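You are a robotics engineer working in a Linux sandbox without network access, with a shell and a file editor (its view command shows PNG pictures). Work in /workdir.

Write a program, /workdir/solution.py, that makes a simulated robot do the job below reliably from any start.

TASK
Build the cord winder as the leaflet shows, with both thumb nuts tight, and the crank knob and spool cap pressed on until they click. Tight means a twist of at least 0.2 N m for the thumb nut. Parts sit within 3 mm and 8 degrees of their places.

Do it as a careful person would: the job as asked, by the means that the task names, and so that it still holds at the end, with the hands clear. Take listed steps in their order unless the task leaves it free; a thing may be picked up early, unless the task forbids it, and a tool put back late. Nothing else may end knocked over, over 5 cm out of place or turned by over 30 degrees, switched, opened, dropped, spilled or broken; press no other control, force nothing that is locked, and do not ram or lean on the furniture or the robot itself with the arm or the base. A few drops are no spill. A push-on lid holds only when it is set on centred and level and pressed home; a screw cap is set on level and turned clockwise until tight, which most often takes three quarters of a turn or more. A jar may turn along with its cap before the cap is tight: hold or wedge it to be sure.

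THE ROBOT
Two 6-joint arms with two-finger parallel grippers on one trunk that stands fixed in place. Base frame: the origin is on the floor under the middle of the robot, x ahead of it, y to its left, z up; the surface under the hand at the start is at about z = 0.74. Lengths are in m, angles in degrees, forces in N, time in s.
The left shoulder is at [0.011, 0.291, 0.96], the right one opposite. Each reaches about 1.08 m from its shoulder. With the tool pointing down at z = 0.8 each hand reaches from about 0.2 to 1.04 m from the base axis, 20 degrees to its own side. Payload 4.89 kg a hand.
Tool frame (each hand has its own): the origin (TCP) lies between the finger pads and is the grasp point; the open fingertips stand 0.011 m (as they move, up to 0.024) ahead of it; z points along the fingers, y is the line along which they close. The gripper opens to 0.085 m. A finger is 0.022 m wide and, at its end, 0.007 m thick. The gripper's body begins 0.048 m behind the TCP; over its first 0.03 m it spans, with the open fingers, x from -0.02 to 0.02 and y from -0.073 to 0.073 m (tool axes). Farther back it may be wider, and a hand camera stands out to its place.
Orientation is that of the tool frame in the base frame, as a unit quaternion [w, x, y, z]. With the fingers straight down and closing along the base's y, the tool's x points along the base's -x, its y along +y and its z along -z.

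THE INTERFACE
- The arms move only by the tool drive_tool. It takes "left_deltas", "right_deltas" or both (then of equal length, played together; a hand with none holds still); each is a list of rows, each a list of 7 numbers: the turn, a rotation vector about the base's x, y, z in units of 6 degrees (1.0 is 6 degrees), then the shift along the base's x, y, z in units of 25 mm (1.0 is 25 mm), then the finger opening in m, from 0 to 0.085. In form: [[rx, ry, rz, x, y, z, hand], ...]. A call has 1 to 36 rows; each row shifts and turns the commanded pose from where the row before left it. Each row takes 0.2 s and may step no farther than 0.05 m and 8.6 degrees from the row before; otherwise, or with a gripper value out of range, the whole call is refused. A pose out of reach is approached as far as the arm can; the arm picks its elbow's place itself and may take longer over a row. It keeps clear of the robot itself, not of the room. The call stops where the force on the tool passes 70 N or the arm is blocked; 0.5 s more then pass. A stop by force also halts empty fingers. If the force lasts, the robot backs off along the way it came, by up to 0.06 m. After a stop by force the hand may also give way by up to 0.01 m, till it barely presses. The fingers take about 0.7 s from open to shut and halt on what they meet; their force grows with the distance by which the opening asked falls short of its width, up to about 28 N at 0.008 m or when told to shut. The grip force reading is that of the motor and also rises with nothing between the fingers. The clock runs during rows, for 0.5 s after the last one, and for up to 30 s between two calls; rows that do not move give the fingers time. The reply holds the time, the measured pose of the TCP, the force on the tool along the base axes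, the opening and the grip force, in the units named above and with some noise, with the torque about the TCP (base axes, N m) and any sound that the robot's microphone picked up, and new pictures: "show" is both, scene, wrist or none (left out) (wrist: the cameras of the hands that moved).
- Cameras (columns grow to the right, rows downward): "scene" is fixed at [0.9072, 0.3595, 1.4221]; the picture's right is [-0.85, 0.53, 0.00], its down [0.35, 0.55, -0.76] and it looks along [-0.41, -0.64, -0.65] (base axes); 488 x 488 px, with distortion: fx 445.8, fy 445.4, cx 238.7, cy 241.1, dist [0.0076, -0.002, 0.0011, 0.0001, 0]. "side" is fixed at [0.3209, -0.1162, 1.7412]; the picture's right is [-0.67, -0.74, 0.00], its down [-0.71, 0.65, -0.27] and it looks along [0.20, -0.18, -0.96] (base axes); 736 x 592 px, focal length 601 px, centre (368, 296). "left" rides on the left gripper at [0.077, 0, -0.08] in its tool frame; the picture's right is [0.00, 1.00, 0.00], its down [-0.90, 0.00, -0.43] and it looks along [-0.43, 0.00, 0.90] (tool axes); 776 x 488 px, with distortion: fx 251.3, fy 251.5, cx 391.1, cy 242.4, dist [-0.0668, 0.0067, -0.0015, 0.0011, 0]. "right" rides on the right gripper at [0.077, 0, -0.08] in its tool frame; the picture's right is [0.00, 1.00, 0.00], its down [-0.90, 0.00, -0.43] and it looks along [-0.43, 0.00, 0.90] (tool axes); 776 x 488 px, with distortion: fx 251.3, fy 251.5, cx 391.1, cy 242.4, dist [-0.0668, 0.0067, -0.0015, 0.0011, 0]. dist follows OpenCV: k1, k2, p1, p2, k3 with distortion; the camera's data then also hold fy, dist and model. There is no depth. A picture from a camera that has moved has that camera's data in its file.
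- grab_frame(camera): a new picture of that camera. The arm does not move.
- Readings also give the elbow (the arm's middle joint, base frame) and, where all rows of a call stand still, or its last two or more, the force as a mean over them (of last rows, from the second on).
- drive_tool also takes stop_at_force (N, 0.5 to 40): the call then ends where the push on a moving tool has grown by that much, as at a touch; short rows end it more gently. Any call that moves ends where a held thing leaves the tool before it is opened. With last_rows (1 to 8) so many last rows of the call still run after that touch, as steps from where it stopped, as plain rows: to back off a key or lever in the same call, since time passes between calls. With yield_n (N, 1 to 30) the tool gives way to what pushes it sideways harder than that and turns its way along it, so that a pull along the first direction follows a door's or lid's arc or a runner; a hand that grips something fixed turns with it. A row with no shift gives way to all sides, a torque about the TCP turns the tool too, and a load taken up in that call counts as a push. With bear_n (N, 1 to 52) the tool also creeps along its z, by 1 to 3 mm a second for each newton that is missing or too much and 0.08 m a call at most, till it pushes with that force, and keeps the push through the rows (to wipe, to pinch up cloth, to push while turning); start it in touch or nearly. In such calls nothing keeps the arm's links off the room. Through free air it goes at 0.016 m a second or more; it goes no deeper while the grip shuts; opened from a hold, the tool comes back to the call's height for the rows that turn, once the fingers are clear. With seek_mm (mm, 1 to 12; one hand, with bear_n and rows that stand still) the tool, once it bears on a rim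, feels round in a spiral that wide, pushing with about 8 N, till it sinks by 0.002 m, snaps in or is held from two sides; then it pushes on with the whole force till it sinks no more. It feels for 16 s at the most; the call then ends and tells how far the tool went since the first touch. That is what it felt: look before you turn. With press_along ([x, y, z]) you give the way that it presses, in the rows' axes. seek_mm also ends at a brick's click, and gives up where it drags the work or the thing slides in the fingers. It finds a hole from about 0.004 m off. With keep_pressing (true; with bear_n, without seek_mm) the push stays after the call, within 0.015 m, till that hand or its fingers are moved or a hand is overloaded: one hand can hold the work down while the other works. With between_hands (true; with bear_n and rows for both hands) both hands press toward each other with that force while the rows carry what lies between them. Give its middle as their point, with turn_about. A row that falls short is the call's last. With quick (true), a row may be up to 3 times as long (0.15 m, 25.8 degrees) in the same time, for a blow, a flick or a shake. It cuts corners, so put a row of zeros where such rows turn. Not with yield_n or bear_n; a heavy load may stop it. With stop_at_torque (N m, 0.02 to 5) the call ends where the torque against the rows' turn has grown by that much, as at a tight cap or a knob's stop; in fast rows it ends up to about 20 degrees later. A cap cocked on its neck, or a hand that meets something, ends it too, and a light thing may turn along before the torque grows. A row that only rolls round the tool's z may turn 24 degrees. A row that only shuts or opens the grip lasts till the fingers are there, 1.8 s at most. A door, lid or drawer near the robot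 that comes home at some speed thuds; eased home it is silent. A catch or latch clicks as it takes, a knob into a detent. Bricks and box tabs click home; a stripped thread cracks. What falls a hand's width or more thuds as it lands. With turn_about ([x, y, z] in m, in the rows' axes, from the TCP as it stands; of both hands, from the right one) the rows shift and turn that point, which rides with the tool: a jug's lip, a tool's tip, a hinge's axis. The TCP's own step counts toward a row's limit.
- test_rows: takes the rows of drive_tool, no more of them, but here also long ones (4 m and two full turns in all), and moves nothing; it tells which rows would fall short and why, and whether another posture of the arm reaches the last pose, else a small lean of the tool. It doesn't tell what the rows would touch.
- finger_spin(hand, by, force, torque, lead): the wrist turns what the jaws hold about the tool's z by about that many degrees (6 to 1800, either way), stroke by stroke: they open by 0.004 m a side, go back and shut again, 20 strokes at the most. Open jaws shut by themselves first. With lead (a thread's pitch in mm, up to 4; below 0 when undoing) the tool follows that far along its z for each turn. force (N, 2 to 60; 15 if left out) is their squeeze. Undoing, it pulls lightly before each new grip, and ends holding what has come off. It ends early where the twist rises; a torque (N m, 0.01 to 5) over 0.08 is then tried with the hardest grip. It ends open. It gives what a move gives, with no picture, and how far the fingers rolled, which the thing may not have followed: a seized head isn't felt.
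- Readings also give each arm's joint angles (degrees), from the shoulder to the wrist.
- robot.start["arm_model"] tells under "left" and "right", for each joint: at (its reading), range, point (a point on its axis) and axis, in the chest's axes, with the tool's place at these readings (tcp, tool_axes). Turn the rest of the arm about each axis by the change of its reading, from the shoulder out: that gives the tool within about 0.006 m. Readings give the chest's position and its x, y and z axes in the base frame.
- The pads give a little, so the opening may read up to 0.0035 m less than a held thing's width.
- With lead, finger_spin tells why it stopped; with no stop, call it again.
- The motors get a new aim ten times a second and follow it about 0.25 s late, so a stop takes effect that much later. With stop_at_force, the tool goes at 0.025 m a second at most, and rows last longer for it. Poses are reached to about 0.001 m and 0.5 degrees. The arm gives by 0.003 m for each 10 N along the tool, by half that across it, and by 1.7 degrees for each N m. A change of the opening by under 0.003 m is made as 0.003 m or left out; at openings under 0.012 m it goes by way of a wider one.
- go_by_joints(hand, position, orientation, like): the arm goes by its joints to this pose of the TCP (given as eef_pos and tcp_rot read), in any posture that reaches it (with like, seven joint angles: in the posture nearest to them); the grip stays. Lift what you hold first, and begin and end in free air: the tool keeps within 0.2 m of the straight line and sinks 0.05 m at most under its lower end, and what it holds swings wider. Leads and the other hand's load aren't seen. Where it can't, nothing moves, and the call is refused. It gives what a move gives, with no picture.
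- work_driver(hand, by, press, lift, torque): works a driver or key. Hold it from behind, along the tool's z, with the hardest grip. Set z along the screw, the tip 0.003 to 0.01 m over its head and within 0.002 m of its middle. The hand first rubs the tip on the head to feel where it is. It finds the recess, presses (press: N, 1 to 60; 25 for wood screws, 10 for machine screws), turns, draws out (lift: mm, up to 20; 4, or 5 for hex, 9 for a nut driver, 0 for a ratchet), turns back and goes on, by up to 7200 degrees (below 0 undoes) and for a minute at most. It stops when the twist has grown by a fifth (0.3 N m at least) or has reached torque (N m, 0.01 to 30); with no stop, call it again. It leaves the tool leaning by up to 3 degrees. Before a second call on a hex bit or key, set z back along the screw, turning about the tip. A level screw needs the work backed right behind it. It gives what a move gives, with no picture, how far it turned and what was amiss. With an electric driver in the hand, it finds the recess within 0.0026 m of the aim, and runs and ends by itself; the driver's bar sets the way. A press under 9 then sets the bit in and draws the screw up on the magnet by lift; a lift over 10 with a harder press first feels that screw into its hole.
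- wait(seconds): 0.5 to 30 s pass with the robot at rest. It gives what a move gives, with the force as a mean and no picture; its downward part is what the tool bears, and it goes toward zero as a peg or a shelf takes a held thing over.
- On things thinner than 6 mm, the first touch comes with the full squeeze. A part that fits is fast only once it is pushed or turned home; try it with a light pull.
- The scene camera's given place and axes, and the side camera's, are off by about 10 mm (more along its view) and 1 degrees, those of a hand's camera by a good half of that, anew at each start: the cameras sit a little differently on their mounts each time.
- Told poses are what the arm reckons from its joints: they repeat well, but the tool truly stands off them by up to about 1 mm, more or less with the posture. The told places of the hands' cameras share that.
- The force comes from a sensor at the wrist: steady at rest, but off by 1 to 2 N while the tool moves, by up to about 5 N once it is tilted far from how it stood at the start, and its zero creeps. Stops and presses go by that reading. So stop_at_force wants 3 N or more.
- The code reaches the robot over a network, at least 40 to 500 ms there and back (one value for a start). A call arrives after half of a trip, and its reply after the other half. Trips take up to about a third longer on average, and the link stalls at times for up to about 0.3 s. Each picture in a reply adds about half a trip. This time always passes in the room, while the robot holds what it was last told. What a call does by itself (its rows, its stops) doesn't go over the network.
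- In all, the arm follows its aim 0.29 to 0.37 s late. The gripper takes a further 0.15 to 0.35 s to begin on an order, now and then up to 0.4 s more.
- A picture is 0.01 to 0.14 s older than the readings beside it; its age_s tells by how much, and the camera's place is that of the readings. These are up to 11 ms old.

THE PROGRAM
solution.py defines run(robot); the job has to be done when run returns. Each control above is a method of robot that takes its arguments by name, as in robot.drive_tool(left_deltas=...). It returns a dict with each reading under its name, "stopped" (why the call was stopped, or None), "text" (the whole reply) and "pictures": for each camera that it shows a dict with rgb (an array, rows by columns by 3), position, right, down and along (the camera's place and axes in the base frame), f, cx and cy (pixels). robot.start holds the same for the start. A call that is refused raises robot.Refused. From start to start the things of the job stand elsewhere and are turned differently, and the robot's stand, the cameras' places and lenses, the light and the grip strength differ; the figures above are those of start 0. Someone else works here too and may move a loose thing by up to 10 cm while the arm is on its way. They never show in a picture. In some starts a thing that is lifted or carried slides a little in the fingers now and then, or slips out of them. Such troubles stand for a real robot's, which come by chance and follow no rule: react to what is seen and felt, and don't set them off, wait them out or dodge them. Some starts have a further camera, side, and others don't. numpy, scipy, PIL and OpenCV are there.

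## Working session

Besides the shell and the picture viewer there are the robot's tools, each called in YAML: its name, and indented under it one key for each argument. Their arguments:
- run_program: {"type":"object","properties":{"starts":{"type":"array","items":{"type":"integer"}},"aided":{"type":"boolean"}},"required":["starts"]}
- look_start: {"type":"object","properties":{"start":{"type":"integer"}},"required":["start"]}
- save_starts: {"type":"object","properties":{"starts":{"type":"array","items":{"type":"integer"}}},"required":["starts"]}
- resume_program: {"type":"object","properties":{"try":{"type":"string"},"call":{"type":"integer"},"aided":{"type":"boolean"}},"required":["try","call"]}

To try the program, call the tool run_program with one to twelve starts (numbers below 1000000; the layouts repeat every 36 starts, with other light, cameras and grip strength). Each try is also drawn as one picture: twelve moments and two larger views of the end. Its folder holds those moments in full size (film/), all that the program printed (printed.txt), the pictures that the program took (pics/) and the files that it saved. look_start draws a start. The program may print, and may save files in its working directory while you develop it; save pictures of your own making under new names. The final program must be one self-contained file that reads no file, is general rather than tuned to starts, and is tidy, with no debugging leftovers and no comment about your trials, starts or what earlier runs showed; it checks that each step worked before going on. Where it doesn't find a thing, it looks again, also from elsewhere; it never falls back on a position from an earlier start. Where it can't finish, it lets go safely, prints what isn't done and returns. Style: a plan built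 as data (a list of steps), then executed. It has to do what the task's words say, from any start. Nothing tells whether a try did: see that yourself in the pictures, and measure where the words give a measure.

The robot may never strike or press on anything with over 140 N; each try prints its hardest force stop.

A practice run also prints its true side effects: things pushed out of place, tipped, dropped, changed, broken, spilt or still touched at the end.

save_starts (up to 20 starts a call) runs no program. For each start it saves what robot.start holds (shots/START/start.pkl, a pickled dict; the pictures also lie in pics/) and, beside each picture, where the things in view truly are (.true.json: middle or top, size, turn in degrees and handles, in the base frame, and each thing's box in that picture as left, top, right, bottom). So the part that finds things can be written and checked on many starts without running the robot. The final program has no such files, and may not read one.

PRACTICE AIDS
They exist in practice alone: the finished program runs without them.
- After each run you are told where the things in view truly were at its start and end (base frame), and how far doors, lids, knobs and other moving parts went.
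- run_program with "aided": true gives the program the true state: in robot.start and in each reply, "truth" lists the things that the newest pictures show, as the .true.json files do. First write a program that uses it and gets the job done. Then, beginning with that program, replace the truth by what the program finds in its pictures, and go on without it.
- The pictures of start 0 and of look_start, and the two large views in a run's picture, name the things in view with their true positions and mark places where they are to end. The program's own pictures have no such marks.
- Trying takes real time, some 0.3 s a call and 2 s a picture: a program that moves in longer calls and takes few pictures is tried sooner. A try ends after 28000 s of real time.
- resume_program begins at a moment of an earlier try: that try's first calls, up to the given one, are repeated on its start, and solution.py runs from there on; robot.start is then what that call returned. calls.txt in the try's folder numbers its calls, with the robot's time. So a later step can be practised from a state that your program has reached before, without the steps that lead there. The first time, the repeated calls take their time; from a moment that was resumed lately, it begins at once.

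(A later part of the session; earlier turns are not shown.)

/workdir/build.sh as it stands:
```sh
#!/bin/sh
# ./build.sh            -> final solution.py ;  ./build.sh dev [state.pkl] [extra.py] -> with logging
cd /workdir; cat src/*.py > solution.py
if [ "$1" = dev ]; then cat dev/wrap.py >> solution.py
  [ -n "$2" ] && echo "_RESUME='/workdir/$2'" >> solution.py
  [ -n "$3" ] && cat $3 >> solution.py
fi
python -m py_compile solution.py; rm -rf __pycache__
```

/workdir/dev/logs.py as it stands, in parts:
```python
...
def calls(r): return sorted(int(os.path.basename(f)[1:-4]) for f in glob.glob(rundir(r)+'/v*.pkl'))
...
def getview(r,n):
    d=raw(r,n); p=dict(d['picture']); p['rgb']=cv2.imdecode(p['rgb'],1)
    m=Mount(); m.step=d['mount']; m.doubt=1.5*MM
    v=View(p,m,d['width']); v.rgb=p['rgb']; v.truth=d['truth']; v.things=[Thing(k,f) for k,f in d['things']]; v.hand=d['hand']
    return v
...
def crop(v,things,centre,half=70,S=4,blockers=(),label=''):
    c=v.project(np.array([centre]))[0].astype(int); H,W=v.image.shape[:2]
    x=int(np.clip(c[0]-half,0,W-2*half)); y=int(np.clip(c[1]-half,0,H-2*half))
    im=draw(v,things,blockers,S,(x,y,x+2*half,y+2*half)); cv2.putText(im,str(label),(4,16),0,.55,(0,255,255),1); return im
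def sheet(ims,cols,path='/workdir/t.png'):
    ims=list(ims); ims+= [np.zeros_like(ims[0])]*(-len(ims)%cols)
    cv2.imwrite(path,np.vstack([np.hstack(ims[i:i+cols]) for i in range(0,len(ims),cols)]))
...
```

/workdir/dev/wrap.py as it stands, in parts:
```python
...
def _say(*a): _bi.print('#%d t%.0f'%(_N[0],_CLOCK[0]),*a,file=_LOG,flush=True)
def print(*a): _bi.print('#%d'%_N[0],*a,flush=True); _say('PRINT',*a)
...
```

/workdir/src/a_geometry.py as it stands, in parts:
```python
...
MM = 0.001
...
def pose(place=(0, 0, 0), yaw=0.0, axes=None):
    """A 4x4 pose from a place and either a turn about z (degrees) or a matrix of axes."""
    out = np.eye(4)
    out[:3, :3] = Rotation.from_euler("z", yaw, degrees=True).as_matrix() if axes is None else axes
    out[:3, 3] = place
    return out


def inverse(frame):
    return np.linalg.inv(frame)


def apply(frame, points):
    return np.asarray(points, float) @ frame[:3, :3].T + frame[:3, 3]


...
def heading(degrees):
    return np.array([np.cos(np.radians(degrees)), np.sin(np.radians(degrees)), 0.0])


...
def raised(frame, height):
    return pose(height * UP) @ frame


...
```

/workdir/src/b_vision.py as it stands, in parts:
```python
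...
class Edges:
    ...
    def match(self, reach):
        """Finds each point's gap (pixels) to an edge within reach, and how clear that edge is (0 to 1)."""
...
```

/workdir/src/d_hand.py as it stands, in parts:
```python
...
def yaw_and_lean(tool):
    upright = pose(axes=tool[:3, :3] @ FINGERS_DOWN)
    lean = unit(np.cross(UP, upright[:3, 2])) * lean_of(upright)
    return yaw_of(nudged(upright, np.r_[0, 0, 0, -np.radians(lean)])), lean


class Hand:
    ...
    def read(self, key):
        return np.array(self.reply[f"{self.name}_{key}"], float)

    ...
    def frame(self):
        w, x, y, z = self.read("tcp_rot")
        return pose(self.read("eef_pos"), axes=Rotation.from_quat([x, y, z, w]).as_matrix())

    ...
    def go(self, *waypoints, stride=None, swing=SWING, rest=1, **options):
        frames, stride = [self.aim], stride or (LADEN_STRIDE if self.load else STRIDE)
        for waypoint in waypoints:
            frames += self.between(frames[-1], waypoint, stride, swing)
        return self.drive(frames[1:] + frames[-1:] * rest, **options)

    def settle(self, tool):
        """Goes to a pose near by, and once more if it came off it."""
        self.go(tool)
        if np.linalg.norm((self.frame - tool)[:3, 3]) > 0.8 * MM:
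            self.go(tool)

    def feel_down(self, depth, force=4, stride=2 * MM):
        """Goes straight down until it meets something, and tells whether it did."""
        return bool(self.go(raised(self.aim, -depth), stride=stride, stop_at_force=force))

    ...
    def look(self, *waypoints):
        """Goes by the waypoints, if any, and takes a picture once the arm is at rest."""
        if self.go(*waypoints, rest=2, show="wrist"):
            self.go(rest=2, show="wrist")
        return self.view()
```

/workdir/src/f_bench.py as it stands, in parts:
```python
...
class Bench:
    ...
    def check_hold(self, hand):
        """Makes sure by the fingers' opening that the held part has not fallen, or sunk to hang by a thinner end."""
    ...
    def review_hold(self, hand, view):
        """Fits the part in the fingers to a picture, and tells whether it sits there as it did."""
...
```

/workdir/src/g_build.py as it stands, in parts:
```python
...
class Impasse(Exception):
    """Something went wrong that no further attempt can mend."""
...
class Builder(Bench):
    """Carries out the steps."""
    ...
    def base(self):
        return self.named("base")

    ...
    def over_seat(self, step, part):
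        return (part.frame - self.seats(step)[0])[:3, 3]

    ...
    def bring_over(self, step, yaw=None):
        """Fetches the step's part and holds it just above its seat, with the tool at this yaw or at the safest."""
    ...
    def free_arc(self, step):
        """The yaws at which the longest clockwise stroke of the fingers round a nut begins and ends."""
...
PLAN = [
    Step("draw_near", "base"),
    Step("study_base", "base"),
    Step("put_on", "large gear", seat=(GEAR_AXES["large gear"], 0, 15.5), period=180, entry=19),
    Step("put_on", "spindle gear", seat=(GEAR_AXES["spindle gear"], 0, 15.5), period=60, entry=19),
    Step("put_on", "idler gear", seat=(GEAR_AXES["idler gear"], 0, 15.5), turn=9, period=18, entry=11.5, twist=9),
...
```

```bash
cd /workdir; cat > dev/nut_stats.py <<'E'
exec(open('/workdir/dev/logs.py').read())
import re
def num(s): return np.array([float(x) for x in re.findall(r'-?\d+\.?\d*',s)])
R=[]
for f in sorted(glob.glob('/workdir/runs/0[23]*/dev.log')):
    r=os.path.dirname(f); cs=calls(r); step=None; wig=0; nth=0; first=None
    for l in open(f):
        m=re.match(r'#(\d+) t\d+ (.*)',l)
        if not m: continue
        n,t=int(m[1]),m[2]
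        if t.startswith('STEP'):
            step=t.split(' cpu')[0][5:]; wig=0; nth+= 'nut' in step; tries=0
        if t.strip().startswith('wiggle'): wig+=1
        if t.strip().startswith('lowered') and step and (KIND:=sys.argv[1]) in step:
            d=num(t); k=max(c for c in cs if c<=n); v=getview(r,k)
            part=min([x for x in v.things if KIND in x.kind],key=lambda x:np.linalg.norm(x.middle-v.tool[:3,3])); base=[x for x in v.things if x.kind=='base'][0]
            w=part.frame[:3,:3]@np.r_[d[:2],0]
            R.append((r[-12:],nth,wig,w@v.tool[:3,:2],w@base.frame[:3,:2],w[:2],d[2],yaw_and_lean(v.tool)[0],v.mount.step[:3]*1000))
for x in R: print(x[0],x[1],'wig',x[2],'tool',x[3],'base',x[4],'world',x[5],'z',x[6],'yaw %.0f'%x[7])
for sel,name in((lambda x:x[2]>0,'wiggled'),(lambda x:x[2]==0,'direct')):
  for nth in sorted({x[1] for x in R}):
    S=[x for x in R if sel(x) and x[1]==nth]
    if S: print(name,nth,len(S),*[('%s %s +- %s'%(nm,np.round(np.mean([x[i] for x in S],0),2).tolist(),np.round(np.std([x[i] for x in S],0),2).tolist())) for i,nm in((3,'tool'),(4,'base'),(5,'world'))])
E
python dev/nut_stats.py nut
```

```text
/022_start11 1 wig 1 tool [-0.8  0. ] base [ 0.  -0.8] world [-0.8  0.2] z 5.0 yaw 162
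/022_start11 2 wig 1 tool [-0.6  0.2] base [-0.2 -0.6] world [-0.5  0.4] z 5.3 yaw 122
/022_start13 1 wig 0 tool [-0.4  0.4] base [ 0.3 -0.4] world [-0.4 -0.4] z 5.1 yaw 173
/022_start13 2 wig 1 tool [-1.  -0.6] base [-1.1 -0.2] world [-0.3  1.1] z 5.2 yaw 133
/022_start15 1 wig 0 tool [-0.6  0.8] base [ 0.6 -0.8] world [-0.8 -0.6] z 5.8 yaw 160
/022_start15 2 wig 1 tool [-1.   0.2] base [-0.5 -0.9] world [-0.9  0.5] z 5.7 yaw 140
/022_start18 1 wig 0 tool [-0.3  0.1] base [ 0.1 -0.3] world [-0.3 -0.1] z 5.3 yaw 171
/022_start18 2 wig 0 tool [-0.5 -0. ] base [-0.4 -0.4] world [-0.4  0.4] z 5.6 yaw 141
/022_start19 1 wig 1 tool [0.1 0.1] base [0.1 0.1] world [ 0.1 -0.1] z 5.9 yaw 161
/022_start19 2 wig 1 tool [-0.3 -0.5] base [-0.6  0.1] world [0.1 0.6] z 5.6 yaw 142
/022_start20 1 wig 0 tool [0.1 0.9] base [ 0.9 -0.1] world [-0.1 -0.9] z 5.2 yaw 170
/022_start20 2 wig 0 tool [0.4 0.3] base [0.5 0.1] world [ 0.1 -0.5] z 5.9 yaw 141
/022_start23 1 wig 4 tool [-0.6  0.4] base [ 0.1 -0.7] world [-0.7 -0.2] z 4.8 yaw 163
/022_start23 2 wig 1 tool [-1.   0.5] base [-0.3 -1.1] world [-1.1  0. ] z 6.0 yaw 153
s/022_start7 1 wig 1 tool [-0.8 -0.3] base [-0.4 -0.7] world [-0.7  0.5] z 4.9 yaw 162
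s/022_start7 2 wig 2 tool [-1.6 -0. ] base [-1.  -1.2] world [-1.1  1.2] z 5.2 yaw 132
/023_start24 1 wig 1 tool [-0.2  0.4] base [-0.2  0.3] world [-0.3 -0.2] z 5.0 yaw 150
/023_start24 2 wig 1 tool [-0.5  0.5] base [-0.1  0.7] world [-0.7 -0.1] z 5.3 yaw 140
/023_start29 1 wig 1 tool [-1.   0.2] base [0.5 0.9] world [-0.9  0.4] z 4.7 yaw 148
/023_start29 2 wig 2 tool [-0.4  0.8] base [-0.4  0.8] world [-0.8 -0.5] z 5.3 yaw 149
/023_start31 1 wig 1 tool [-0.3  0.4] base [ 0.2 -0.4] world [-0.4 -0.3] z 5.2 yaw 165
/023_start31 2 wig 0 tool [-0.1  0.2] base [ 0.  -0.2] world [-0.2 -0.1] z 5.5 yaw 144
/023_start33 1 wig 2 tool [-0.5  0.7] base [-0.6 -0.6] world [-0.7 -0.6] z 5.2 yaw 170
/023_start33 2 wig 0 tool [ 0.1 -0.7] base [ 0.4 -0.6] world [ 0.4 -0.6] z 5.3 yaw 40
/023_start34 1 wig 4 tool [-2.4 -0.6] base [-1.7 -1.7] world [-2.2  1.1] z 5.0 yaw 167
/023_start34 2 wig 2 tool [-0.7 -0.6] base [-0.9  0. ] world [-0.2  0.9] z 5.1 yaw 147
/025_start36 1 wig 0 tool [-0.2 -0.5] base [-0.6 -0. ] world [-0.1  0.6] z 5.6 yaw 160
/025_start36 2 wig 0 tool [-1.  -0.6] base [-1.2 -0.2] world [-0.2  1.2] z 5.7 yaw 131
/025_start37 1 wig 0 tool [-0.9 -0.6] base [0.9 0.5] world [-0.5  0.9] z 5.3 yaw 153
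/025_start37 2 wig 1 tool [-1.2  0. ] base [0.9 0.8] world [-0.8  0.9] z 5.4 yaw 133
/025_start39 1 wig 1 tool [-0.9 -1.3] base [-1.4 -0.7] world [-0.4  1.5] z 5.6 yaw 159
/025_start39 2 wig 0 tool [-1.  -0.6] base [-1.1 -0.4] world [-0.2  1.1] z 5.4 yaw 129
/025_start42 1 wig 1 tool [-0.5  0.5] base [ 0.3 -0.7] world [-0.6 -0.5] z 5.2 yaw 174
/025_start42 2 wig 1 tool [-0.5  0.4] base [ 0.  -0.6] world [-0.6 -0.2] z 5.7 yaw 153
/025_start45 1 wig 2 tool [-1.4 -0.4] base [-0.6 -1.3] world [-1.2  0.8] z 5.4 yaw 159
/025_start45 2 wig 1 tool [-1.6  0.4] base [-0.7 -1.5] world [-1.3  1. ] z 5.4 yaw 128
/025_start50 1 wig 1 tool [-1.6 -0.3] base [ 1.4 -0.8] world [-1.4  0.9] z 5.6 yaw 157
/025_start50 2 wig 2 tool [-0.4  0.2] base [-0.  -0.4] world [0.1 0.4] z 5.4 yaw 47
/025_start52 1 wig 2 tool [-1.3 -0.6] base [-0.9 -1.2] world [-1.2  0.8] z 5.5 yaw 171
/025_start52 2 wig 1 tool [-0.2  0.4] base [ 0.1 -0.5] world [-0.5 -0.1] z 5.9 yaw 131
/025_start57 1 wig 3 tool [-1.  -0.4] base [-0.6 -1. ] world [-0.9  0.6] z 5.3 yaw 170
/025_start57 2 wig 1 tool [-1.5  0.3] base [-0.9 -1.2] world [-1.2  0.9] z 5.6 yaw 130
/026_start27 1 wig 3 tool [-2.2 -0.8] base [2.  1.2] world [-1.4  1.9] z 5.4 yaw 148
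/026_start27 2 wig 3 tool [-1.3 -0.3] base [1.1 0.8] world [-0.9  0.9] z 4.9 yaw 148
030_start128 1 wig 3 tool [-0.8  1.2] base [ 1. -1.] world [-1. -1.] z 5.5 yaw 170
030_start128 2 wig 2 tool [-1.5  0.9] base [-0.6 -1.6] world [-1.6  0.6] z 5.7 yaw 129
030_start130 1 wig 1 tool [-0.4 -0.3] base [-0.4 -0.3] world [-0.3  0.4] z 5.7 yaw 169
030_start130 2 wig 0 tool [-0.3  0.3] base [0.  0.4] world [ 0.4 -0. ] z 5.4 yaw -51
031_start132 1 wig 4 tool [-1.1 -0.8] base [1.2 0.5] world [-0.5  1.2] z 4.7 yaw 151
031_start132 2 wig 16 tool [-2.1 -0.3] base [1.6 1.4] world [-1.4  1.6] z 4.4 yaw 140
031_start134 1 wig 1 tool [-0.2  0.4] base [ 0.4 -0.2] world [-0.3 -0.4] z 5.4 yaw 167
031_start134 2 wig 1 tool [-0.5  0.9] base [ 0.2 -1. ] world [-1.  0.] z 6.0 yaw 117
031_start135 1 wig 2 tool [-0.8 -0.6] base [0.9 0.3] world [-0.2  1. ] z 5.7 yaw 138
031_start135 2 wig 1 tool [-1.4 -0.5] base [1.3 0.7] world [-0.7  1.3] z 5.6 yaw 139
031_start136 1 wig 1 tool [-0.3 -0.4] base [-0.1  0.5] world [-0.2  0.5] z 5.3 yaw 162
031_start136 2 wig 0 tool [-0.5  0.4] base [0.1 0.6] world [-0.   0.6] z 6.2 yaw 52
031_start137 1 wig 3 tool [ 0.4 -0.1] base [-0.2 -0.4] world [ 0.4 -0.2] z 5.0 yaw 148
031_start137 2 wig 1 tool [-1.1  0.6] base [0.3 1.3] world [-1.3  0.1] z 5.4 yaw 148
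031_start138 1 wig 1 tool [-0.9 -0.3] base [-0.4 -0.8] world [-0.8  0.4] z 6.0 yaw 171
031_start138 2 wig 1 tool [-0.9 -0.5] base [-0.9 -0.4] world [-0.4  0.9] z 5.6 yaw 141
031_start139 1 wig 1 tool [-0.8 -0.6] base [-0.8 -0.6] world [-0.6  0.8] z 5.0 yaw 165
031_start139 2 wig 1 tool [-1.2 -0.5] base [-1.2 -0.6] world [-0.7  1.1] z 5.0 yaw 144
wiggled 1 25 tool [-0.81, -0.14] +- [0.63, 0.55] base [-0.0, -0.4] +- [0.86, 0.68] world [-0.68, 0.38] +- [0.52, 0.69]
wiggled 2 23 tool [-0.98, 0.11] +- [0.49, 0.49] base [-0.18, -0.23] +- [0.77, 0.88] world [-0.78, 0.6] +- [0.44, 0.54]
direct 1 6 tool [-0.37, 0.18] +- [0.29, 0.57] base [0.36, -0.2] +- [0.51, 0.39] world [-0.36, -0.06] +- [0.26, 0.62]
direct 2 8 tool [-0.37, -0.09] +- [0.45, 0.43] base [-0.19, -0.09] +- [0.59, 0.38] world [-0.02, 0.26] +- [0.27, 0.63]
```

```bash
cd /workdir; for k in "large" "spindle" "idler" bridge "knob" "spool cap" "guide"; do echo "== $k"; python dev/nut_stats.py "$k" > /tmp/o.txt; grep -v -E "^(wiggled|direct)" /tmp/o.txt | awk '{print $4}' | sort -n | uniq -c | tr '\n' ';'; echo; grep -E "^(wiggled|direct)" /tmp/o.txt; done; grep -c "does not find its seat" runs/02*/printed.txt runs/03*/printed.txt | grep -v ":0"; grep -h "does not find" runs/02*/printed.txt runs/03*/printed.txt | sed 's/#[0-9]* //' | sort | uniq -c; grep -l seek_mm dev/*.py
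```

```text
== large
     22 0;     11 1;
wiggled 0 11 tool [-0.63, 0.14] +- [0.32, 0.19] base [0.12, 0.23] +- [0.56, 0.4] world [0.34, 0.01] +- [0.34, 0.56]
direct 0 22 tool [-0.24, -0.14] +- [0.31, 0.31] base [-0.06, 0.13] +- [0.28, 0.41] world [0.13, 0.09] +- [0.41, 0.28]
== spindle
     15 0;     16 1;      2 2;
wiggled 0 18 tool [-0.84, 0.02] +- [0.4, 0.35] base [-0.01, 0.32] +- [0.79, 0.51] world [0.4, 0.28] +- [0.41, 0.76]
direct 0 15 tool [-0.41, 0.03] +- [0.34, 0.27] base [-0.16, 0.08] +- [0.48, 0.32] world [0.07, 0.21] +- [0.32, 0.46]
== idler
     18 0;     13 1;
wiggled 0 13 tool [-0.44, -0.03] +- [0.25, 0.29] base [-0.38, 0.05] +- [0.33, 0.29] world [0.08, 0.3] +- [0.27, 0.41]
direct 0 18 tool [-0.19, -0.06] +- [0.29, 0.28] base [-0.09, 0.02] +- [0.34, 0.28] world [0.08, 0.09] +- [0.29, 0.32]
== bridge
     23 0;      4 1;      3 2;      1 3;      1 6;
wiggled 0 9 tool [-0.49, 0.18] +- [0.43, 0.21] base [0.44, 0.13] +- [0.47, 0.24] world [0.13, -0.05] +- [0.3, 0.62]
direct 0 23 tool [-0.16, -0.15] +- [0.37, 0.29] base [0.07, 0.18] +- [0.4, 0.27] world [0.19, 0.02] +- [0.29, 0.38]
== knob
     26 0;      4 1;      1 4;
wiggled 2 5 tool [-0.52, 0.16] +- [0.44, 0.43] base [-0.7, 0.22] +- [0.16, 0.33] world [0.26, 0.52] +- [0.31, 0.49]
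direct 2 26 tool [-0.22, 0.06] +- [0.29, 0.49] base [-0.07, 0.15] +- [0.27, 0.53] world [0.42, 0.04] +- [0.35, 0.28]
== spool cap
     29 0;
direct 2 29 tool [-0.22, 0.0] +- [0.37, 0.5] base [0.11, 0.25] +- [0.39, 0.46] world [0.46, -0.03] +- [0.31, 0.35]
== guide
     20 0;      9 1;      1 2;
wiggled 2 10 tool [-0.79, 0.21] +- [0.53, 0.26] base [0.61, 0.11] +- [0.73, 0.31] world [0.3, -0.18] +- [0.45, 0.83]
direct 2 20 tool [-0.26, 0.0] +- [0.31, 0.32] base [-0.01, 0.05] +- [0.4, 0.31] world [0.16, -0.2] +- [0.25, 0.36]
runs/022_start18/printed.txt:1
runs/026_start27/printed.txt:1
runs/027_start110/printed.txt:2
runs/028_start120/printed.txt:1
runs/029_start126/printed.txt:2
runs/031_start132/printed.txt:3
      2 Setback: the bridge does not find its seat.
      4 Setback: the crank knob does not find its seat.
      1 Setback: the spool cap does not find its seat.
      3 Setback: the thumb nut does not find its seat.
```

```bash
cd /workdir; cat dev/x_tight.py dev/x_here.py dev/x_stop.py; ls runs/031_start132/state*; cat runs/02[2-9]*/printed.txt runs/03*/printed.txt | sed 's/#[0-9]* //' | sed -E 's/(large gear|idler gear|spindle gear|thumb nut|crank knob|spool cap|cord guide|bridge|crank|spool)/X/' | cut -c1-80 | sort | uniq -c | sort -rn | head -30
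```

```text
def _run(robot):
    b=Builder(robot); h=b.right; h.aim=h.frame; h.opening=.035
    def nut():
        T=[t for t in h.reply['truth'] if t['name']=='thumb nut']
        return min(T,key=lambda t:np.linalg.norm(t['centre']-h.frame[:3,3]))['yaw'] if T else None
    def turn(a,**k): return h.go(nudged(h.aim,np.radians((0,0,0,0,0,a))),rest=3,show='wrist',**k)
    y0=yaw_of(h.frame)+60
    def note(s=''): _say(s,'hand %.1f'%wrap(yaw_of(h.frame)-y0),'Tz %.2f'%h.read('wrist_torque')[2],'w%.1f'%(h.read('width')*1000))
    for tq in (.3,.26,.34):
      for ph in (0,8,15,23):
        h.set_fingers(.035); h.go(nudged(h.aim,np.radians((0,0,0,0,0,wrap(y0-ph-yaw_of(h.aim))))))
        h.opening=0
        st=h.drive([h.aim]+h.between(h.aim,nudged(h.aim,np.radians((0,0,0,0,0,-66))),swing=3),stop_at_torque=tq); note('in-call %.2f ph %d %s'%(tq,ph,(st or '')[:18]))
        h.set_fingers(.035); h.go(nudged(h.aim,np.radians((0,0,0,0,0,wrap(y0-ph-yaw_of(h.aim))))))
        h.set_fingers(0); t0=h.read('wrist_torque')[2]
        st=h.drive(h.between(h.aim,nudged(h.aim,np.radians((0,0,0,0,0,-66))),swing=3),stop_at_torque=tq); note('   pre-shut %.2f %s'%(t0,(st or '')[:18]))
      h.set_fingers(.035); turn(0); _say('nut',nut())


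_new0=Builder.__init__
def _new1(s,robot):
    _new0(s,robot)
    for h in (s.left,s.right): h.aim=h.frame; h.opening=float(min(h.read('width'),WIDE_OPEN))
    if _CALL: _N[0]=_CALL
    for t in s.things:
        if t.kind in _LOSTK and t not in s.built: t.known=LOST; t.frame=pose(_LOSTK[t.kind])
    del PLAN[_STEPS:]
Builder.__init__=_new1
_loose=Bench.loose
def _l(s,k):
    try: return _loose(s,k)
    except Setback as e:
        global ATTEMPTS; ATTEMPTS=1; s.survey=lambda:None; raise
Bench.loose=_l
runs/031_start132/state0.pkl
runs/031_start132/state14.pkl
runs/031_start132/state143.pkl
runs/031_start132/state17.pkl
runs/031_start132/state329.pkl
runs/031_start132/state346.pkl
runs/031_start132/state370.pkl
runs/031_start132/state384.pkl
runs/031_start132/state397.pkl
runs/031_start132/state427.pkl
runs/031_start132/state45.pkl
runs/031_start132/state62.pkl
runs/031_start132/state76.pkl
runs/031_start132/state93.pkl
    148 Setback: the X slipped from the fingers.
     55 The cord winder is built.
     30 Setback: the X is not where it was.
     15 Setback: the X has slid in the fingers.
     14 Setback: the fingers could not get round the X.
     14 Setback: no hand can get at the X.
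     12 Setback: the right hand did not get where it was sent.
     10 Setback: the fingers did not close on the X as they should.
     10 Setback: the X does not find its seat.
      7 Setback: the X is not to be found.
      4 Setback: the left hand did not get where it was sent.
      2 Stopped: no attempt worked. Not done: put_on X, screw_on thumb nut, screw_on thu
      2 Refused: row 2 steps farther than a row can; nothing moved
      2   File "solution.py", line 912, in drive
      2   File "solution.py", line 1787, in f
      2     return self._answer()
      2     reply, self.aim = self.robot.drive_tool(**{f"{self.name}_deltas": rows}, **g
      2     r=getattr(s.r,k)(**kw); _N[0]+=1; _CLOCK[0]=r.get('clock',_CLOCK[0])
      2            ~~~~~~~~~~~~^^
      2                       ~~~~~~~~~~~~~~~~~~~~~^^^^^^^^^^^^^^^^^^^^^^^^^^^^^^^^^^^^^
      1 Traceback (most recent call last):
      1 Stopped: row 2 steps farther than a row can; nothing moved. Not done: press_on X
      1 Stopped: no attempt worked. Not done: screw_on X, put_on crank, press_on crank k
      1 Stopped: no attempt worked. Not done: put_on X, put_on spindle gear, put_on idle
      1 Stopped: no attempt worked. Not done: put_on X, put_on idler gear, put_on bridge
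      1 Stopped: no attempt worked. Not done: press_on X, put_on cord guide, inspect win
      1 Setback: the base is not where it was.
```

```bash
cd /workdir
cat > dev/x_seek.py <<'E'

def _exp(self,step):
    hand,(first,last)=self.right,self.free_arc(step)
    nut=self.bring_over(step,first-5); start=hand.aim
    def h(): return self.over_seat(step,nut)[2]/MM
    def note(s): _say('   >>',s,'h %.1f'%h(),'xy',(hand.frame-home)[:2,3]*1000,'F',hand.read('force'),'lean %.1f'%np.linalg.norm(yaw_and_lean(hand.frame)[1]),'w%.1f'%(hand.read('width')*1000))
    def seek(n=5,mm=3):
        hand.go(rest=1,bear_n=n,seek_mm=mm); _say(hand.reply['text'].replace('\n','|')[-330:] if _N[0]<112 else '')
    def yld(n=6,y=1.5): hand.go(rest=10,bear_n=n,yield_n=y)
    def follow(n=8):
        for _ in range(3):
            hand.go(rest=4,bear_n=n); note('  bear')
            if h()<9: return
            f=hand.read('force')-zero
            hand.go(pose(np.r_[f[:2]*0.25*MM,0])@hand.aim,bear_n=n)
    home=hand.frame
    hand.feel_down(.012); note('touch'); seek(); note('seek'); home=hand.frame
    if h()>9: return
    for r in (1.0,2.0,3.0):
      for k,a in enumerate((20,200)):
        for m in (seek,yld,follow):
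            up=pose(np.r_[home[:2,3],start[2,3]],axes=start[:3,:3])
            hand.go(raised(hand.aim,start[2,3]-hand.aim[2,3])); hand.settle(pose(r*MM*heading(a+r*50))@up)
            hand.go(rest=3); zero=hand.read('force')
            hand.feel_down(.012); note('r %.1f %s touch'%(r,m.__name__)); t0=_CLOCK[0]
            m(); note('r %.1f %s RESULT %.0fs'%(r,m.__name__,_CLOCK[0]-t0)); self.check_hold(hand)
    hand.go(raised(hand.aim,.01)); _say('hold',self.review_hold(hand,hand.look()))
    del PLAN[:]; raise Impasse('experiment over')
Builder.screw_on=_exp
E
./build.sh dev runs/031_start132/state93.pkl dev/x_seek.py
```

```text
(no output)
```

resume_program:
  try: "031_start132"
  call: 93
  aided: true

```text
start 132: the program ran to its end; ended at 560 s after 142 calls; force stops 0; side effects: none; picture: runs/032_start132/film.png
truly, at the start (base frame, m): winder base middle [0.831, -0.219, 0.764], turned 90.0 degrees; large gear middle [0.858, 0.12, 0.758], turned 121.0 degrees; idler gear middle [0.941, -0.306, 0.745], turned -102.0 degrees; spindle gear middle [0.927, -0.397, 0.778], turned 21.0 degrees; gear bridge middle [0.702, -0.467, 0.745], turned -49.0 degrees; crank middle [0.869, -0.554, 0.755], turned -91.0 degrees; empty spool middle [0.717, -0.236, 0.76], turned -89.0 degrees; cord guide middle [0.865, -0.642, 0.766], turned 123.0 degrees; thumb nut middle [0.829, -0.038, 0.747], turned 121.0 degrees; thumb nut middle [0.946, 0.136, 0.747], turned -2.0 degrees; crank knob middle [0.97, -0.531, 0.754], turned 129.0 degrees; spool cap middle [0.965, -0.464, 0.747], turned 173.0 degrees; blue lock plunger middle [0.775, 0.295, 0.756], turned -108.0 degrees; green lock plunger middle [0.755, 0.365, 0.756], turned -84.0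 degrees; yellow lock plunger middle [0.855, 0.29, 0.756], turned -75.0 degrees; white lock plunger middle [0.835, 0.365, 0.756], turned -80.0 degrees
truly, at the end (base frame, m): winder base middle [0.828, -0.22, 0.764], turned 89.0 degrees; large gear middle [0.827, -0.266, 0.774], turned 89.0 degrees; idler gear middle [0.828, -0.22, 0.76], turned 133.0 degrees; spindle gear middle [0.829, -0.188, 0.793], turned 29.0 degrees; gear bridge middle [0.828, -0.236, 0.772], turned 89.0 degrees; crank middle [0.869, -0.554, 0.755], turned -91.0 degrees; empty spool middle [0.717, -0.236, 0.76], turned -89.0 degrees; cord guide middle [0.865, -0.642, 0.766], turned 123.0 degrees; thumb nut middle [0.832, -0.441, 0.747], turned -175.0 degrees; thumb nut middle [0.946, 0.136, 0.747], turned -2.0 degrees; crank knob middle [0.97, -0.531, 0.754], turned 129.0 degrees; spool cap middle [0.965, -0.464, 0.747], turned 173.0 degrees; mug middle [0.08, -0.8, 0.907], turned 110.0 degrees
#228 Stopped: experiment over. Not done: screw_on thumb nut, screw_on thumb nut, put_on crank, press_on crank knob, put_on spool, press_on spool cap, put_on cord guide, inspect winder
```

```bash
cd /workdir; cut -c1-330 runs/032_start132/dev.log | grep -v "stop_at_force\|^#[0-9]* t[0-9]* $"
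```

```text
#93 t0 STEP screw_on thumb nut cpu 0 rss 87
#94 t288  arc [  66.3 -253.7]
#94 t288  grasp thumb nut right drawback 0 lean 0 roll 70
#95 t292  recognise thumb nut  [-0.   0.7  1.1] 0.61
#95 t292  grasp thumb nut right drawback 0 lean 0 roll 61
#97 t297  recognise thumb nut  [-0.1 -0.2  0. ] 0.59
#99 t303  held thumb nut w25.3 [ 0.4  0.8 -0.3  0.1  0.2 -0.1] 0.48
#100 t310  base [-0.2 -0.3 -0. ] 0.56
#100 t310  hold True [ 0.6  1.6  0.  -0.  -0.   0. ] 0.33
#101 t312  base [-0.5 -0.2 -0. ] 0.55
#101 t312  hold True [ 0.3  0.9 -0.  -0.  -0.  -0. ] 0.53
#103 t315    >> touch h 11.5 xy [ 0.5 -1.1] F [0.  0.3 0.9] lean 0.2 w25.3
#104 t320    drive_ right {'bear_n': 5, 'seek_mm': 3} [ 834.1 -331.6  808.8] F [-0.4  0.1  0.5] w25.3  stopped in row 1 (right hand): it sank and bears again, or is held from two sides the right tool went since the first touch: [-0.0015, 0.0028, -0.0062]
#104 t320 e tool's z of: [330.0, -20.0]|the right tool went since the first touch: [-0.0015, 0.0028, -0.0062]|chest position: [-0.0002, -0.0001, 0.96]|chest axes: [[1.0, 0.0, 0.0], [0.0, 1.0, 0.0], [0.0, 0.0, 1.0]]|stopped in row 1 (right hand): it sank and bears again, or is held from two sides; the commanded pose is now the me
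#104 t320    >> seek h 5.1 xy [-0.9  1.7] F [-0.4  0.1  0.5] lean 0.6 w25.3
#108 t326    >> r 1.0 seek touch h 10.4 xy [0.1 0.6] F [-1.7 -0.7  0.8] lean 0.4 w25.3
#109 t333    drive_ right {'bear_n': 5, 'seek_mm': 3} [ 833.2 -331.9  808.6] F [-1.1  0.5 -0.3] w25.3  stopped in row 1 (right hand): it sank and bears again, or is held from two sides the right tool went since the first touch: [-0.0008, -0.0007, -0.0051]
#109 t333 [320.0, -20.0]|the right tool went since the first touch: [-0.0008, -0.0007, -0.0051]|chest position: [-0.0002, -0.0001, 0.96]|chest axes: [[1.0, 0.0001, 0.0001], [-0.0001, 1.0, 0.0], [-0.0001, 0.0, 1.0]]|stopped in row 1 (right hand): it sank and bears again, or is held from two sides; the commanded pose is now the me
#109 t333    >> r 1.0 seek RESULT 6s h 4.9 xy [-0.9 -0.3] F [-1.1  0.5 -0.3] lean 0.6 w25.3
#113 t338    >> r 1.0 yld touch h 11.0 xy [1.1 1.4] F [ 0.1 -0.2  0.5] lean 0.1 w25.3
#114 t341    drive_ right {'bear_n': 6, 'yield_n': 1.5} [ 835.3 -330.2  814.7] F [-0.8 -0.3  5.4] w25.3   
#114 t341    >> r 1.0 yld RESULT 3s h 11.0 xy [1.2 1.4] F [-0.8 -0.3  5.4] lean 0.1 w25.3
#119 t348    >> r 1.0 follow touch h 10.5 xy [-0.4  0.1] F [-0.7 -1.2 -0.4] lean 0.6 w25.3
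#120 t350    drive_ right {'bear_n': 8} [ 833.4 -331.5  813.7] F [-3.5 -3.1  7.5] w25.3   
#120 t350    >>   bear h 10.0 xy [-0.7  0.1] F [-3.5 -3.1  7.5] lean 0.6 w25.3
#121 t351    drive_ right {'bear_n': 8} [ 832.8 -331.4  813.1] F [-3.  -1.4  7.3] w25.3   
#122 t353    drive_ right {'bear_n': 8} [ 832.6 -331.7  808.3] F [-7.7 -2.4 10. ] w25.3   
#122 t353    >>   bear h 4.6 xy [-1.5 -0.1] F [-7.7 -2.4 10. ] lean 0.3 w25.3
#122 t353    >> r 1.0 follow RESULT 4s h 4.6 xy [-1.5 -0.1] F [-7.7 -2.4 10. ] lean 0.3 w25.3
#127 t360    >> r 1.0 seek touch h 9.5 xy [-0.6 -0.1] F [-1.2  0.2 -0.3] lean 0.4 w25.3
#128 t366    drive_ right {'bear_n': 5, 'seek_mm': 3} [ 832.8 -332.1  808.2] F [-1.2  0.   0. ] w25.3  stopped in row 1 (right hand): it sank and bears again, or is held from two sides the right tool went since the first touch: [-0.0006, -0.0005, -0.0048]
#128 t366    >> r 1.0 seek RESULT 7s h 4.5 xy [-1.3 -0.5] F [-1.2  0.   0. ] lean 0.5 w25.3
#132 t372    >> r 1.0 yld touch h 10.1 xy [-0.9 -0.7] F [-1.   0.1  0. ] lean 0.4 w25.3
#133 t375    drive_ right {'bear_n': 6, 'yield_n': 1.5} [ 831.6 -332.2  808.1] F [-2.2 -1.2  2.8] w25.3   
#133 t375    >> r 1.0 yld RESULT 3s h 4.4 xy [-2.5 -0.6] F [-2.2 -1.2  2.8] lean 0.4 w25.3
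#137 t381    >> r 1.0 follow touch h 10.7 xy [-0.2 -1.3] F [ 0.2 -0.9  0.5] lean 0.4 w25.3
#138 t382    drive_ right {'bear_n': 8} [ 834.1 -332.8  814.4] F [-2.5 -0.7  7.3] w25.3   
#138 t382    >>   bear h 10.7 xy [ 0.  -1.2] F [-2.5 -0.7  7.3] lean 0.1 w25.3
#139 t383    drive_ right {'bear_n': 8} [ 834.1 -332.8  814.4] F [-1.8 -0.9  7.2] w25.3   
#140 t385    drive_ right {'bear_n': 8} [ 834.3 -332.8  814.4] F [-1.9 -0.7  7.6] w25.3   
#140 t385    >>   bear h 10.7 xy [ 0.2 -1.2] F [-1.9 -0.7  7.6] lean 0.2 w25.3
#141 t386    drive_ right {'bear_n': 8} [ 834.2 -332.8  814.4] F [2.2 0.4 7.4] w25.3   
#142 t388    drive_ right {'bear_n': 8} [ 834.  -332.9  814.4] F [2.1 0.6 7.5] w25.3   
#142 t388    >>   bear h 10.7 xy [-0.1 -1.3] F [2.1 0.6 7.5] lean 0.4 w25.3
#143 t389    drive_ right {'bear_n': 8} [ 834.1 -332.9  814.4] F [-2.  -0.6  7.5] w25.3   
#143 t389    >> r 1.0 follow RESULT 8s h 10.7 xy [ 0.  -1.3] F [-2.  -0.6  7.5] lean 0.1 w25.3
#148 t396    >> r 2.0 seek touch h 10.6 xy [-1.5  1.4] F [-0.4 -0.3  0.9] lean 0.5 w25.3
#149 t400    drive_ right {'bear_n': 5, 'seek_mm': 3} [ 830.9 -332.1  808.1] F [-0.1 -0.1  0.4] w25.3  stopped in row 1 (right hand): it sank and bears again, or is held from two sides the right tool went since the first touch: [-0.0016, -0.002, -0.0062]
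#149 t400    >> r 2.0 seek RESULT 4s h 4.4 xy [-3.2 -0.5] F [-0.1 -0.1  0.4] lean 0.1 w25.3
#153 t406    >> r 2.0 yld touch h 10.5 xy [-0.9  1.8] F [-0.1 -0.1  0.3] lean 0.2 w25.3
#154 t409    drive_ right {'bear_n': 6, 'yield_n': 1.5} [ 833.4 -329.7  814.2] F [-1.5 -0.3  5.8] w25.3   
#154 t409    >> r 2.0 yld RESULT 3s h 10.5 xy [-0.7  1.9] F [-1.5 -0.3  5.8] lean 0.0 w25.3
#159 t416    >> r 2.0 follow touch h 10.4 xy [-0.7  1.9] F [-0.4 -0.4  0.2] lean 0.2 w25.3
#160 t418    drive_ right {'bear_n': 8} [ 833.5 -329.7  814.1] F [-2.4 -0.6  7.5] w25.3   
#160 t418    >>   bear h 10.4 xy [-0.6  1.9] F [-2.4 -0.6  7.5] lean 0.1 w25.3
#161 t419    drive_ right {'bear_n': 8} [ 833.4 -329.7  814.1] F [ 0.4 -1.3  7.3] w25.3   
#162 t420    drive_ right {'bear_n': 8} [ 833.4 -329.6  814.1] F [ 0.6 -1.3  7.4] w25.3   
#162 t420    >>   bear h 10.4 xy [-0.7  2. ] F [ 0.6 -1.3  7.4] lean 0.2 w25.3
#163 t422    drive_ right {'bear_n': 8} [ 833.1 -329.7  814.1] F [1.8 0.6 9.6] w25.3   
#164 t423    drive_ right {'bear_n': 8} [ 833.2 -329.8  814.1] F [-0.4  1.1  7.7] w25.3   
#164 t423    >>   bear h 10.4 xy [-0.9  1.8] F [-0.4  1.1  7.7] lean 0.3 w25.3
#165 t424    drive_ right {'bear_n': 8} [ 833.1 -329.7  814.1] F [ 1.2 -1.5  7.5] w25.3   
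#165 t424    >> r 2.0 follow RESULT 8s h 10.4 xy [-1.   1.9] F [ 1.2 -1.5  7.5] lean 0.4 w25.3
#169 t430    >> r 2.0 seek touch h 10.7 xy [ 1.1 -2.1] F [ 0.  -0.1  0.2] lean 0.3 w25.3
#170 t440    drive_ right {'bear_n': 5, 'seek_mm': 3} [ 830.2 -332.4  807.9] F [ 0.2 -0.1 -0.1] w25.3  stopped in row 1 (right hand): it sank and bears again, or is held from two sides the right tool went since the first touch: [-0.0049, 0.0014, -0.0061]
#170 t440    >> r 2.0 seek RESULT 10s h 4.2 xy [-3.9 -0.8] F [ 0.2 -0.1 -0.1] lean 0.2 w25.3
#174 t446    >> r 2.0 yld touch h 10.7 xy [ 1.1 -1.8] F [-0.7 -0.2  0.6] lean 0.3 w25.3
#175 t449    drive_ right {'bear_n': 6, 'yield_n': 1.5} [ 835.4 -333.4  814.3] F [-1.1 -0.2  4.2] w25.3   
#175 t449    >> r 2.0 yld RESULT 3s h 10.6 xy [ 1.3 -1.8] F [-1.1 -0.2  4.2] lean 0.3 w25.3
#179 t454    >> r 2.0 follow touch h 10.7 xy [ 1.  -1.3] F [-0.7 -0.1  0.9] lean 0.4 w25.3
#180 t456    drive_ right {'bear_n': 8} [ 835.2 -332.8  814.4] F [-1.9 -0.6  7.9] w25.3   
#180 t456    >>   bear h 10.7 xy [ 1.1 -1.2] F [-1.9 -0.6  7.9] lean 0.4 w25.3
#181 t457    drive_ right {'bear_n': 8} [ 835.3 -332.8  814.4] F [-1.7 -0.3  7.6] w25.3   
#182 t459    drive_ right {'bear_n': 8} [ 835.4 -332.8  814.4] F [-1.4 -0.1  7.3] w25.3   
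#182 t459    >>   bear h 10.7 xy [ 1.3 -1.2] F [-1.4 -0.1  7.3] lean 0.4 w25.3
#183 t460    drive_ right {'bear_n': 8} [ 835.1 -332.9  814.4] F [1.2 0.4 7.6] w25.3   
#184 t462    drive_ right {'bear_n': 8} [ 835.  -333.   814.4] F [1.1 0.1 7.5] w25.3   
#184 t462    >>   bear h 10.7 xy [ 0.9 -1.4] F [1.1 0.1 7.5] lean 0.5 w25.3
#185 t463    drive_ right {'bear_n': 8} [ 835.1 -333.   814.4] F [-2.2  0.   7.9] w25.3   
#185 t463    >> r 2.0 follow RESULT 9s h 10.7 xy [ 1.  -1.4] F [-2.2  0.   7.9] lean 0.4 w25.3
#189 t469    >> r 3.0 seek touch h 9.4 xy [-3.8 -0.1] F [-0.4 -1.2  0.2] lean 0.2 w25.3
#190 t475    drive_ right {'bear_n': 5, 'seek_mm': 3} [ 829.7 -332.6  808.1] F [-0.3 -1.6  0.3] w25.3  stopped in row 1 (right hand): it sank and bears again, or is held from two sides the right tool went since the first touch: [-0.0007, -0.0009, -0.005]
#190 t475    >> r 3.0 seek RESULT 6s h 4.4 xy [-4.4 -1. ] F [-0.3 -1.6  0.3] lean 0.4 w25.3
#195 t482    >> r 3.0 yld touch h 10.7 xy [-2.8  0.3] F [-0.6 -0.8  0.5] lean 0.2 w25.3
#196 t485    drive_ right {'bear_n': 6, 'yield_n': 1.5} [ 831.4 -331.3  814.3] F [-2.2 -0.7  5.8] w25.3   
#196 t485    >> r 3.0 yld RESULT 3s h 10.6 xy [-2.7  0.3] F [-2.2 -0.7  5.8] lean 0.2 w25.3
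#200 t490    >> r 3.0 follow touch h 10.4 xy [-3.5  0.6] F [-0.4 -0.3  0.6] lean 0.2 w25.3
#201 t492    drive_ right {'bear_n': 8} [ 830.6 -331.1  814.1] F [-2.1 -0.4  7.7] w25.3   
#201 t492    >>   bear h 10.4 xy [-3.5  0.5] F [-2.1 -0.4  7.7] lean 0.5 w25.3
#202 t493    drive_ right {'bear_n': 8} [ 830.8 -331.1  814.1] F [-1.2  0.2  5.9] w25.3   
#203 t495    drive_ right {'bear_n': 8} [ 830.9 -331.1  814.1] F [-1.6  0.   7.8] w25.3   
#203 t495    >>   bear h 10.4 xy [-3.2  0.5] F [-1.6  0.   7.8] lean 0.5 w25.3
#204 t496    drive_ right {'bear_n': 8} [ 831.  -331.1  814.1] F [-1.2 -0.3  7.8] w25.3   
#205 t497    drive_ right {'bear_n': 8} [ 831.  -331.   814.1] F [-1.5  0.1  7.6] w25.3   
#205 t497    >>   bear h 10.4 xy [-3.1  0.6] F [-1.5  0.1  7.6] lean 0.5 w25.3
#206 t499    drive_ right {'bear_n': 8} [ 830.9 -331.   814.1] F [ 0.5 -0.5  7.1] w25.3   
#206 t499    >> r 3.0 follow RESULT 8s h 10.4 xy [-3.2  0.6] F [ 0.5 -0.5  7.1] lean 0.7 w25.3
#210 t504    >> r 3.0 seek touch h 10.7 xy [ 3.3 -0.8] F [ 0.  -0.5  0.6] lean 0.2 w25.3
#211 t516    drive_ right {'bear_n': 5, 'seek_mm': 3} [ 844.5 -331.8  802.3] F [-1.  -1.2  1.1] w25.3  stopped in row 1 (right hand): it sank and bears again, or is held from two sides the right tool went since the first touch: [0.007, 0.0004, -0.012]
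#211 t516    >> r 3.0 seek RESULT 12s h -1.4 xy [10.4 -0.2] F [-1.  -1.2  1.1] lean 0.6 w25.3
#215 t522    >> r 3.0 yld touch h 10.6 xy [ 3.4 -0.6] F [ 0.2 -0.8  0.9] lean 0.4 w25.3
#216 t525    drive_ right {'bear_n': 6, 'yield_n': 1.5} [ 837.6 -332.1  814.2] F [-0.7 -1.1  4.3] w25.3   
#216 t525    >> r 3.0 yld RESULT 3s h 10.5 xy [ 3.5 -0.5] F [-0.7 -1.1  4.3] lean 0.4 w25.3
#220 t531    >> r 3.0 follow touch h 10.7 xy [ 3.1 -0.5] F [-0.2 -0.6  1.2] lean 0.4 w25.3
#221 t533    drive_ right {'bear_n': 8} [ 837.2 -332.   814.3] F [-1.8 -0.5  8.2] w25.3   
#221 t533    >>   bear h 10.6 xy [ 3.1 -0.4] F [-1.8 -0.5  8.2] lean 0.5 w25.3
#222 t534    drive_ right {'bear_n': 8} [ 837.2 -332.   814.4] F [ 0.5 -1.4  6. ] w25.3   
#223 t535    drive_ right {'bear_n': 8} [ 837.2 -332.   814.4] F [ 0.6 -1.   5.8] w25.3   
#223 t535    >>   bear h 10.7 xy [ 3.1 -0.4] F [ 0.6 -1.   5.8] lean 0.4 w25.3
#224 t537    drive_ right {'bear_n': 8} [ 837.3 -332.   814.3] F [-1.7 -0.3  8.3] w25.3   
#225 t538    drive_ right {'bear_n': 8} [ 837.4 -332.   814.3] F [-2.  -0.7  8.5] w25.3   
#225 t538    >>   bear h 10.6 xy [ 3.3 -0.4] F [-2.  -0.7  8.5] lean 0.5 w25.3
#226 t539    drive_ right {'bear_n': 8} [ 837.2 -332.   814.4] F [0.9 0.7 7.5] w25.3   
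#226 t539    >> r 3.0 follow RESULT 8s h 10.7 xy [ 3.1 -0.4] F [0.9 0.7 7.5] lean 0.5 w25.3
#228 t542  hold True [ 0.6  1.3 -0.   0.  -0.   0. ] 0.57
#228 t542 hold True
#228 t542 PRINT Stopped: experiment over. Not done: screw_on thumb nut, screw_on thumb nut, put_on crank, press_on crank knob, put_on spool, press_on spool cap, put_on cord guide, inspect winder
#229 t546  hold True [ 0. -0. -0.  0.  0. -0.] 0.53
#233 t553  put down thumb nut [ 830.6 -439.5  747.6] lean 0 known 1
#235 t560 END cpu 3
```

```bash
cd /workdir; cat > /tmp/a.py <<'E'
exec(open('/workdir/dev/logs.py').read())
r='032_132'; ims=[]
cs=calls(r); print(cs)
for n,m in zip(cs[2:],cs[3:]+[cs[-1]]):
    v=getview(r,n)
    T=[t for t in v.truth if t['name']=='thumb nut']
    if not T: continue
    t=min(T,key=lambda t:np.linalg.norm(t['centre']-v.tool[:3,3]))
    nut=min([x for x in v.things if x.kind=='thumb nut'],key=lambda x:np.linalg.norm(x.middle-v.tool[:3,3]))
    print(n,'true in tool',apply(inverse(v.tool),t['centre'])*1000,'est(before fit)',apply(inverse(v.tool),nut.middle)*1000,t['centre'])
    if len(ims)<6: ims.append(crop(v,[nut],nut.middle,60,4,v.things,n))
sheet(ims,3)
E
python /tmp/a.py
```

```text
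[95, 97, 99, 100, 101, 228, 229]
99 true in tool [-1.2 -0.  18.7] est(before fit) [-0.9  0.  19.2] [0.829, -0.038, 0.748]
100 true in tool [-3.  -0.8 19. ] est(before fit) [-150.1 -253.9   98.3] [0.831, -0.331, 0.827]
101 true in tool [-2.9 -0.4 18.7] est(before fit) [-3.9 -0.2 -4.1] [0.832, -0.332, 0.804]
228 true in tool [-3.8 -1.  17.6] est(before fit) [-4.2 -0.8 19.3] [0.834, -0.331, 0.803]
229 true in tool [-3.5 -0.5 18.2] est(before fit) [-73.  -85.6 -14.5] [0.831, -0.441, 0.769]
```

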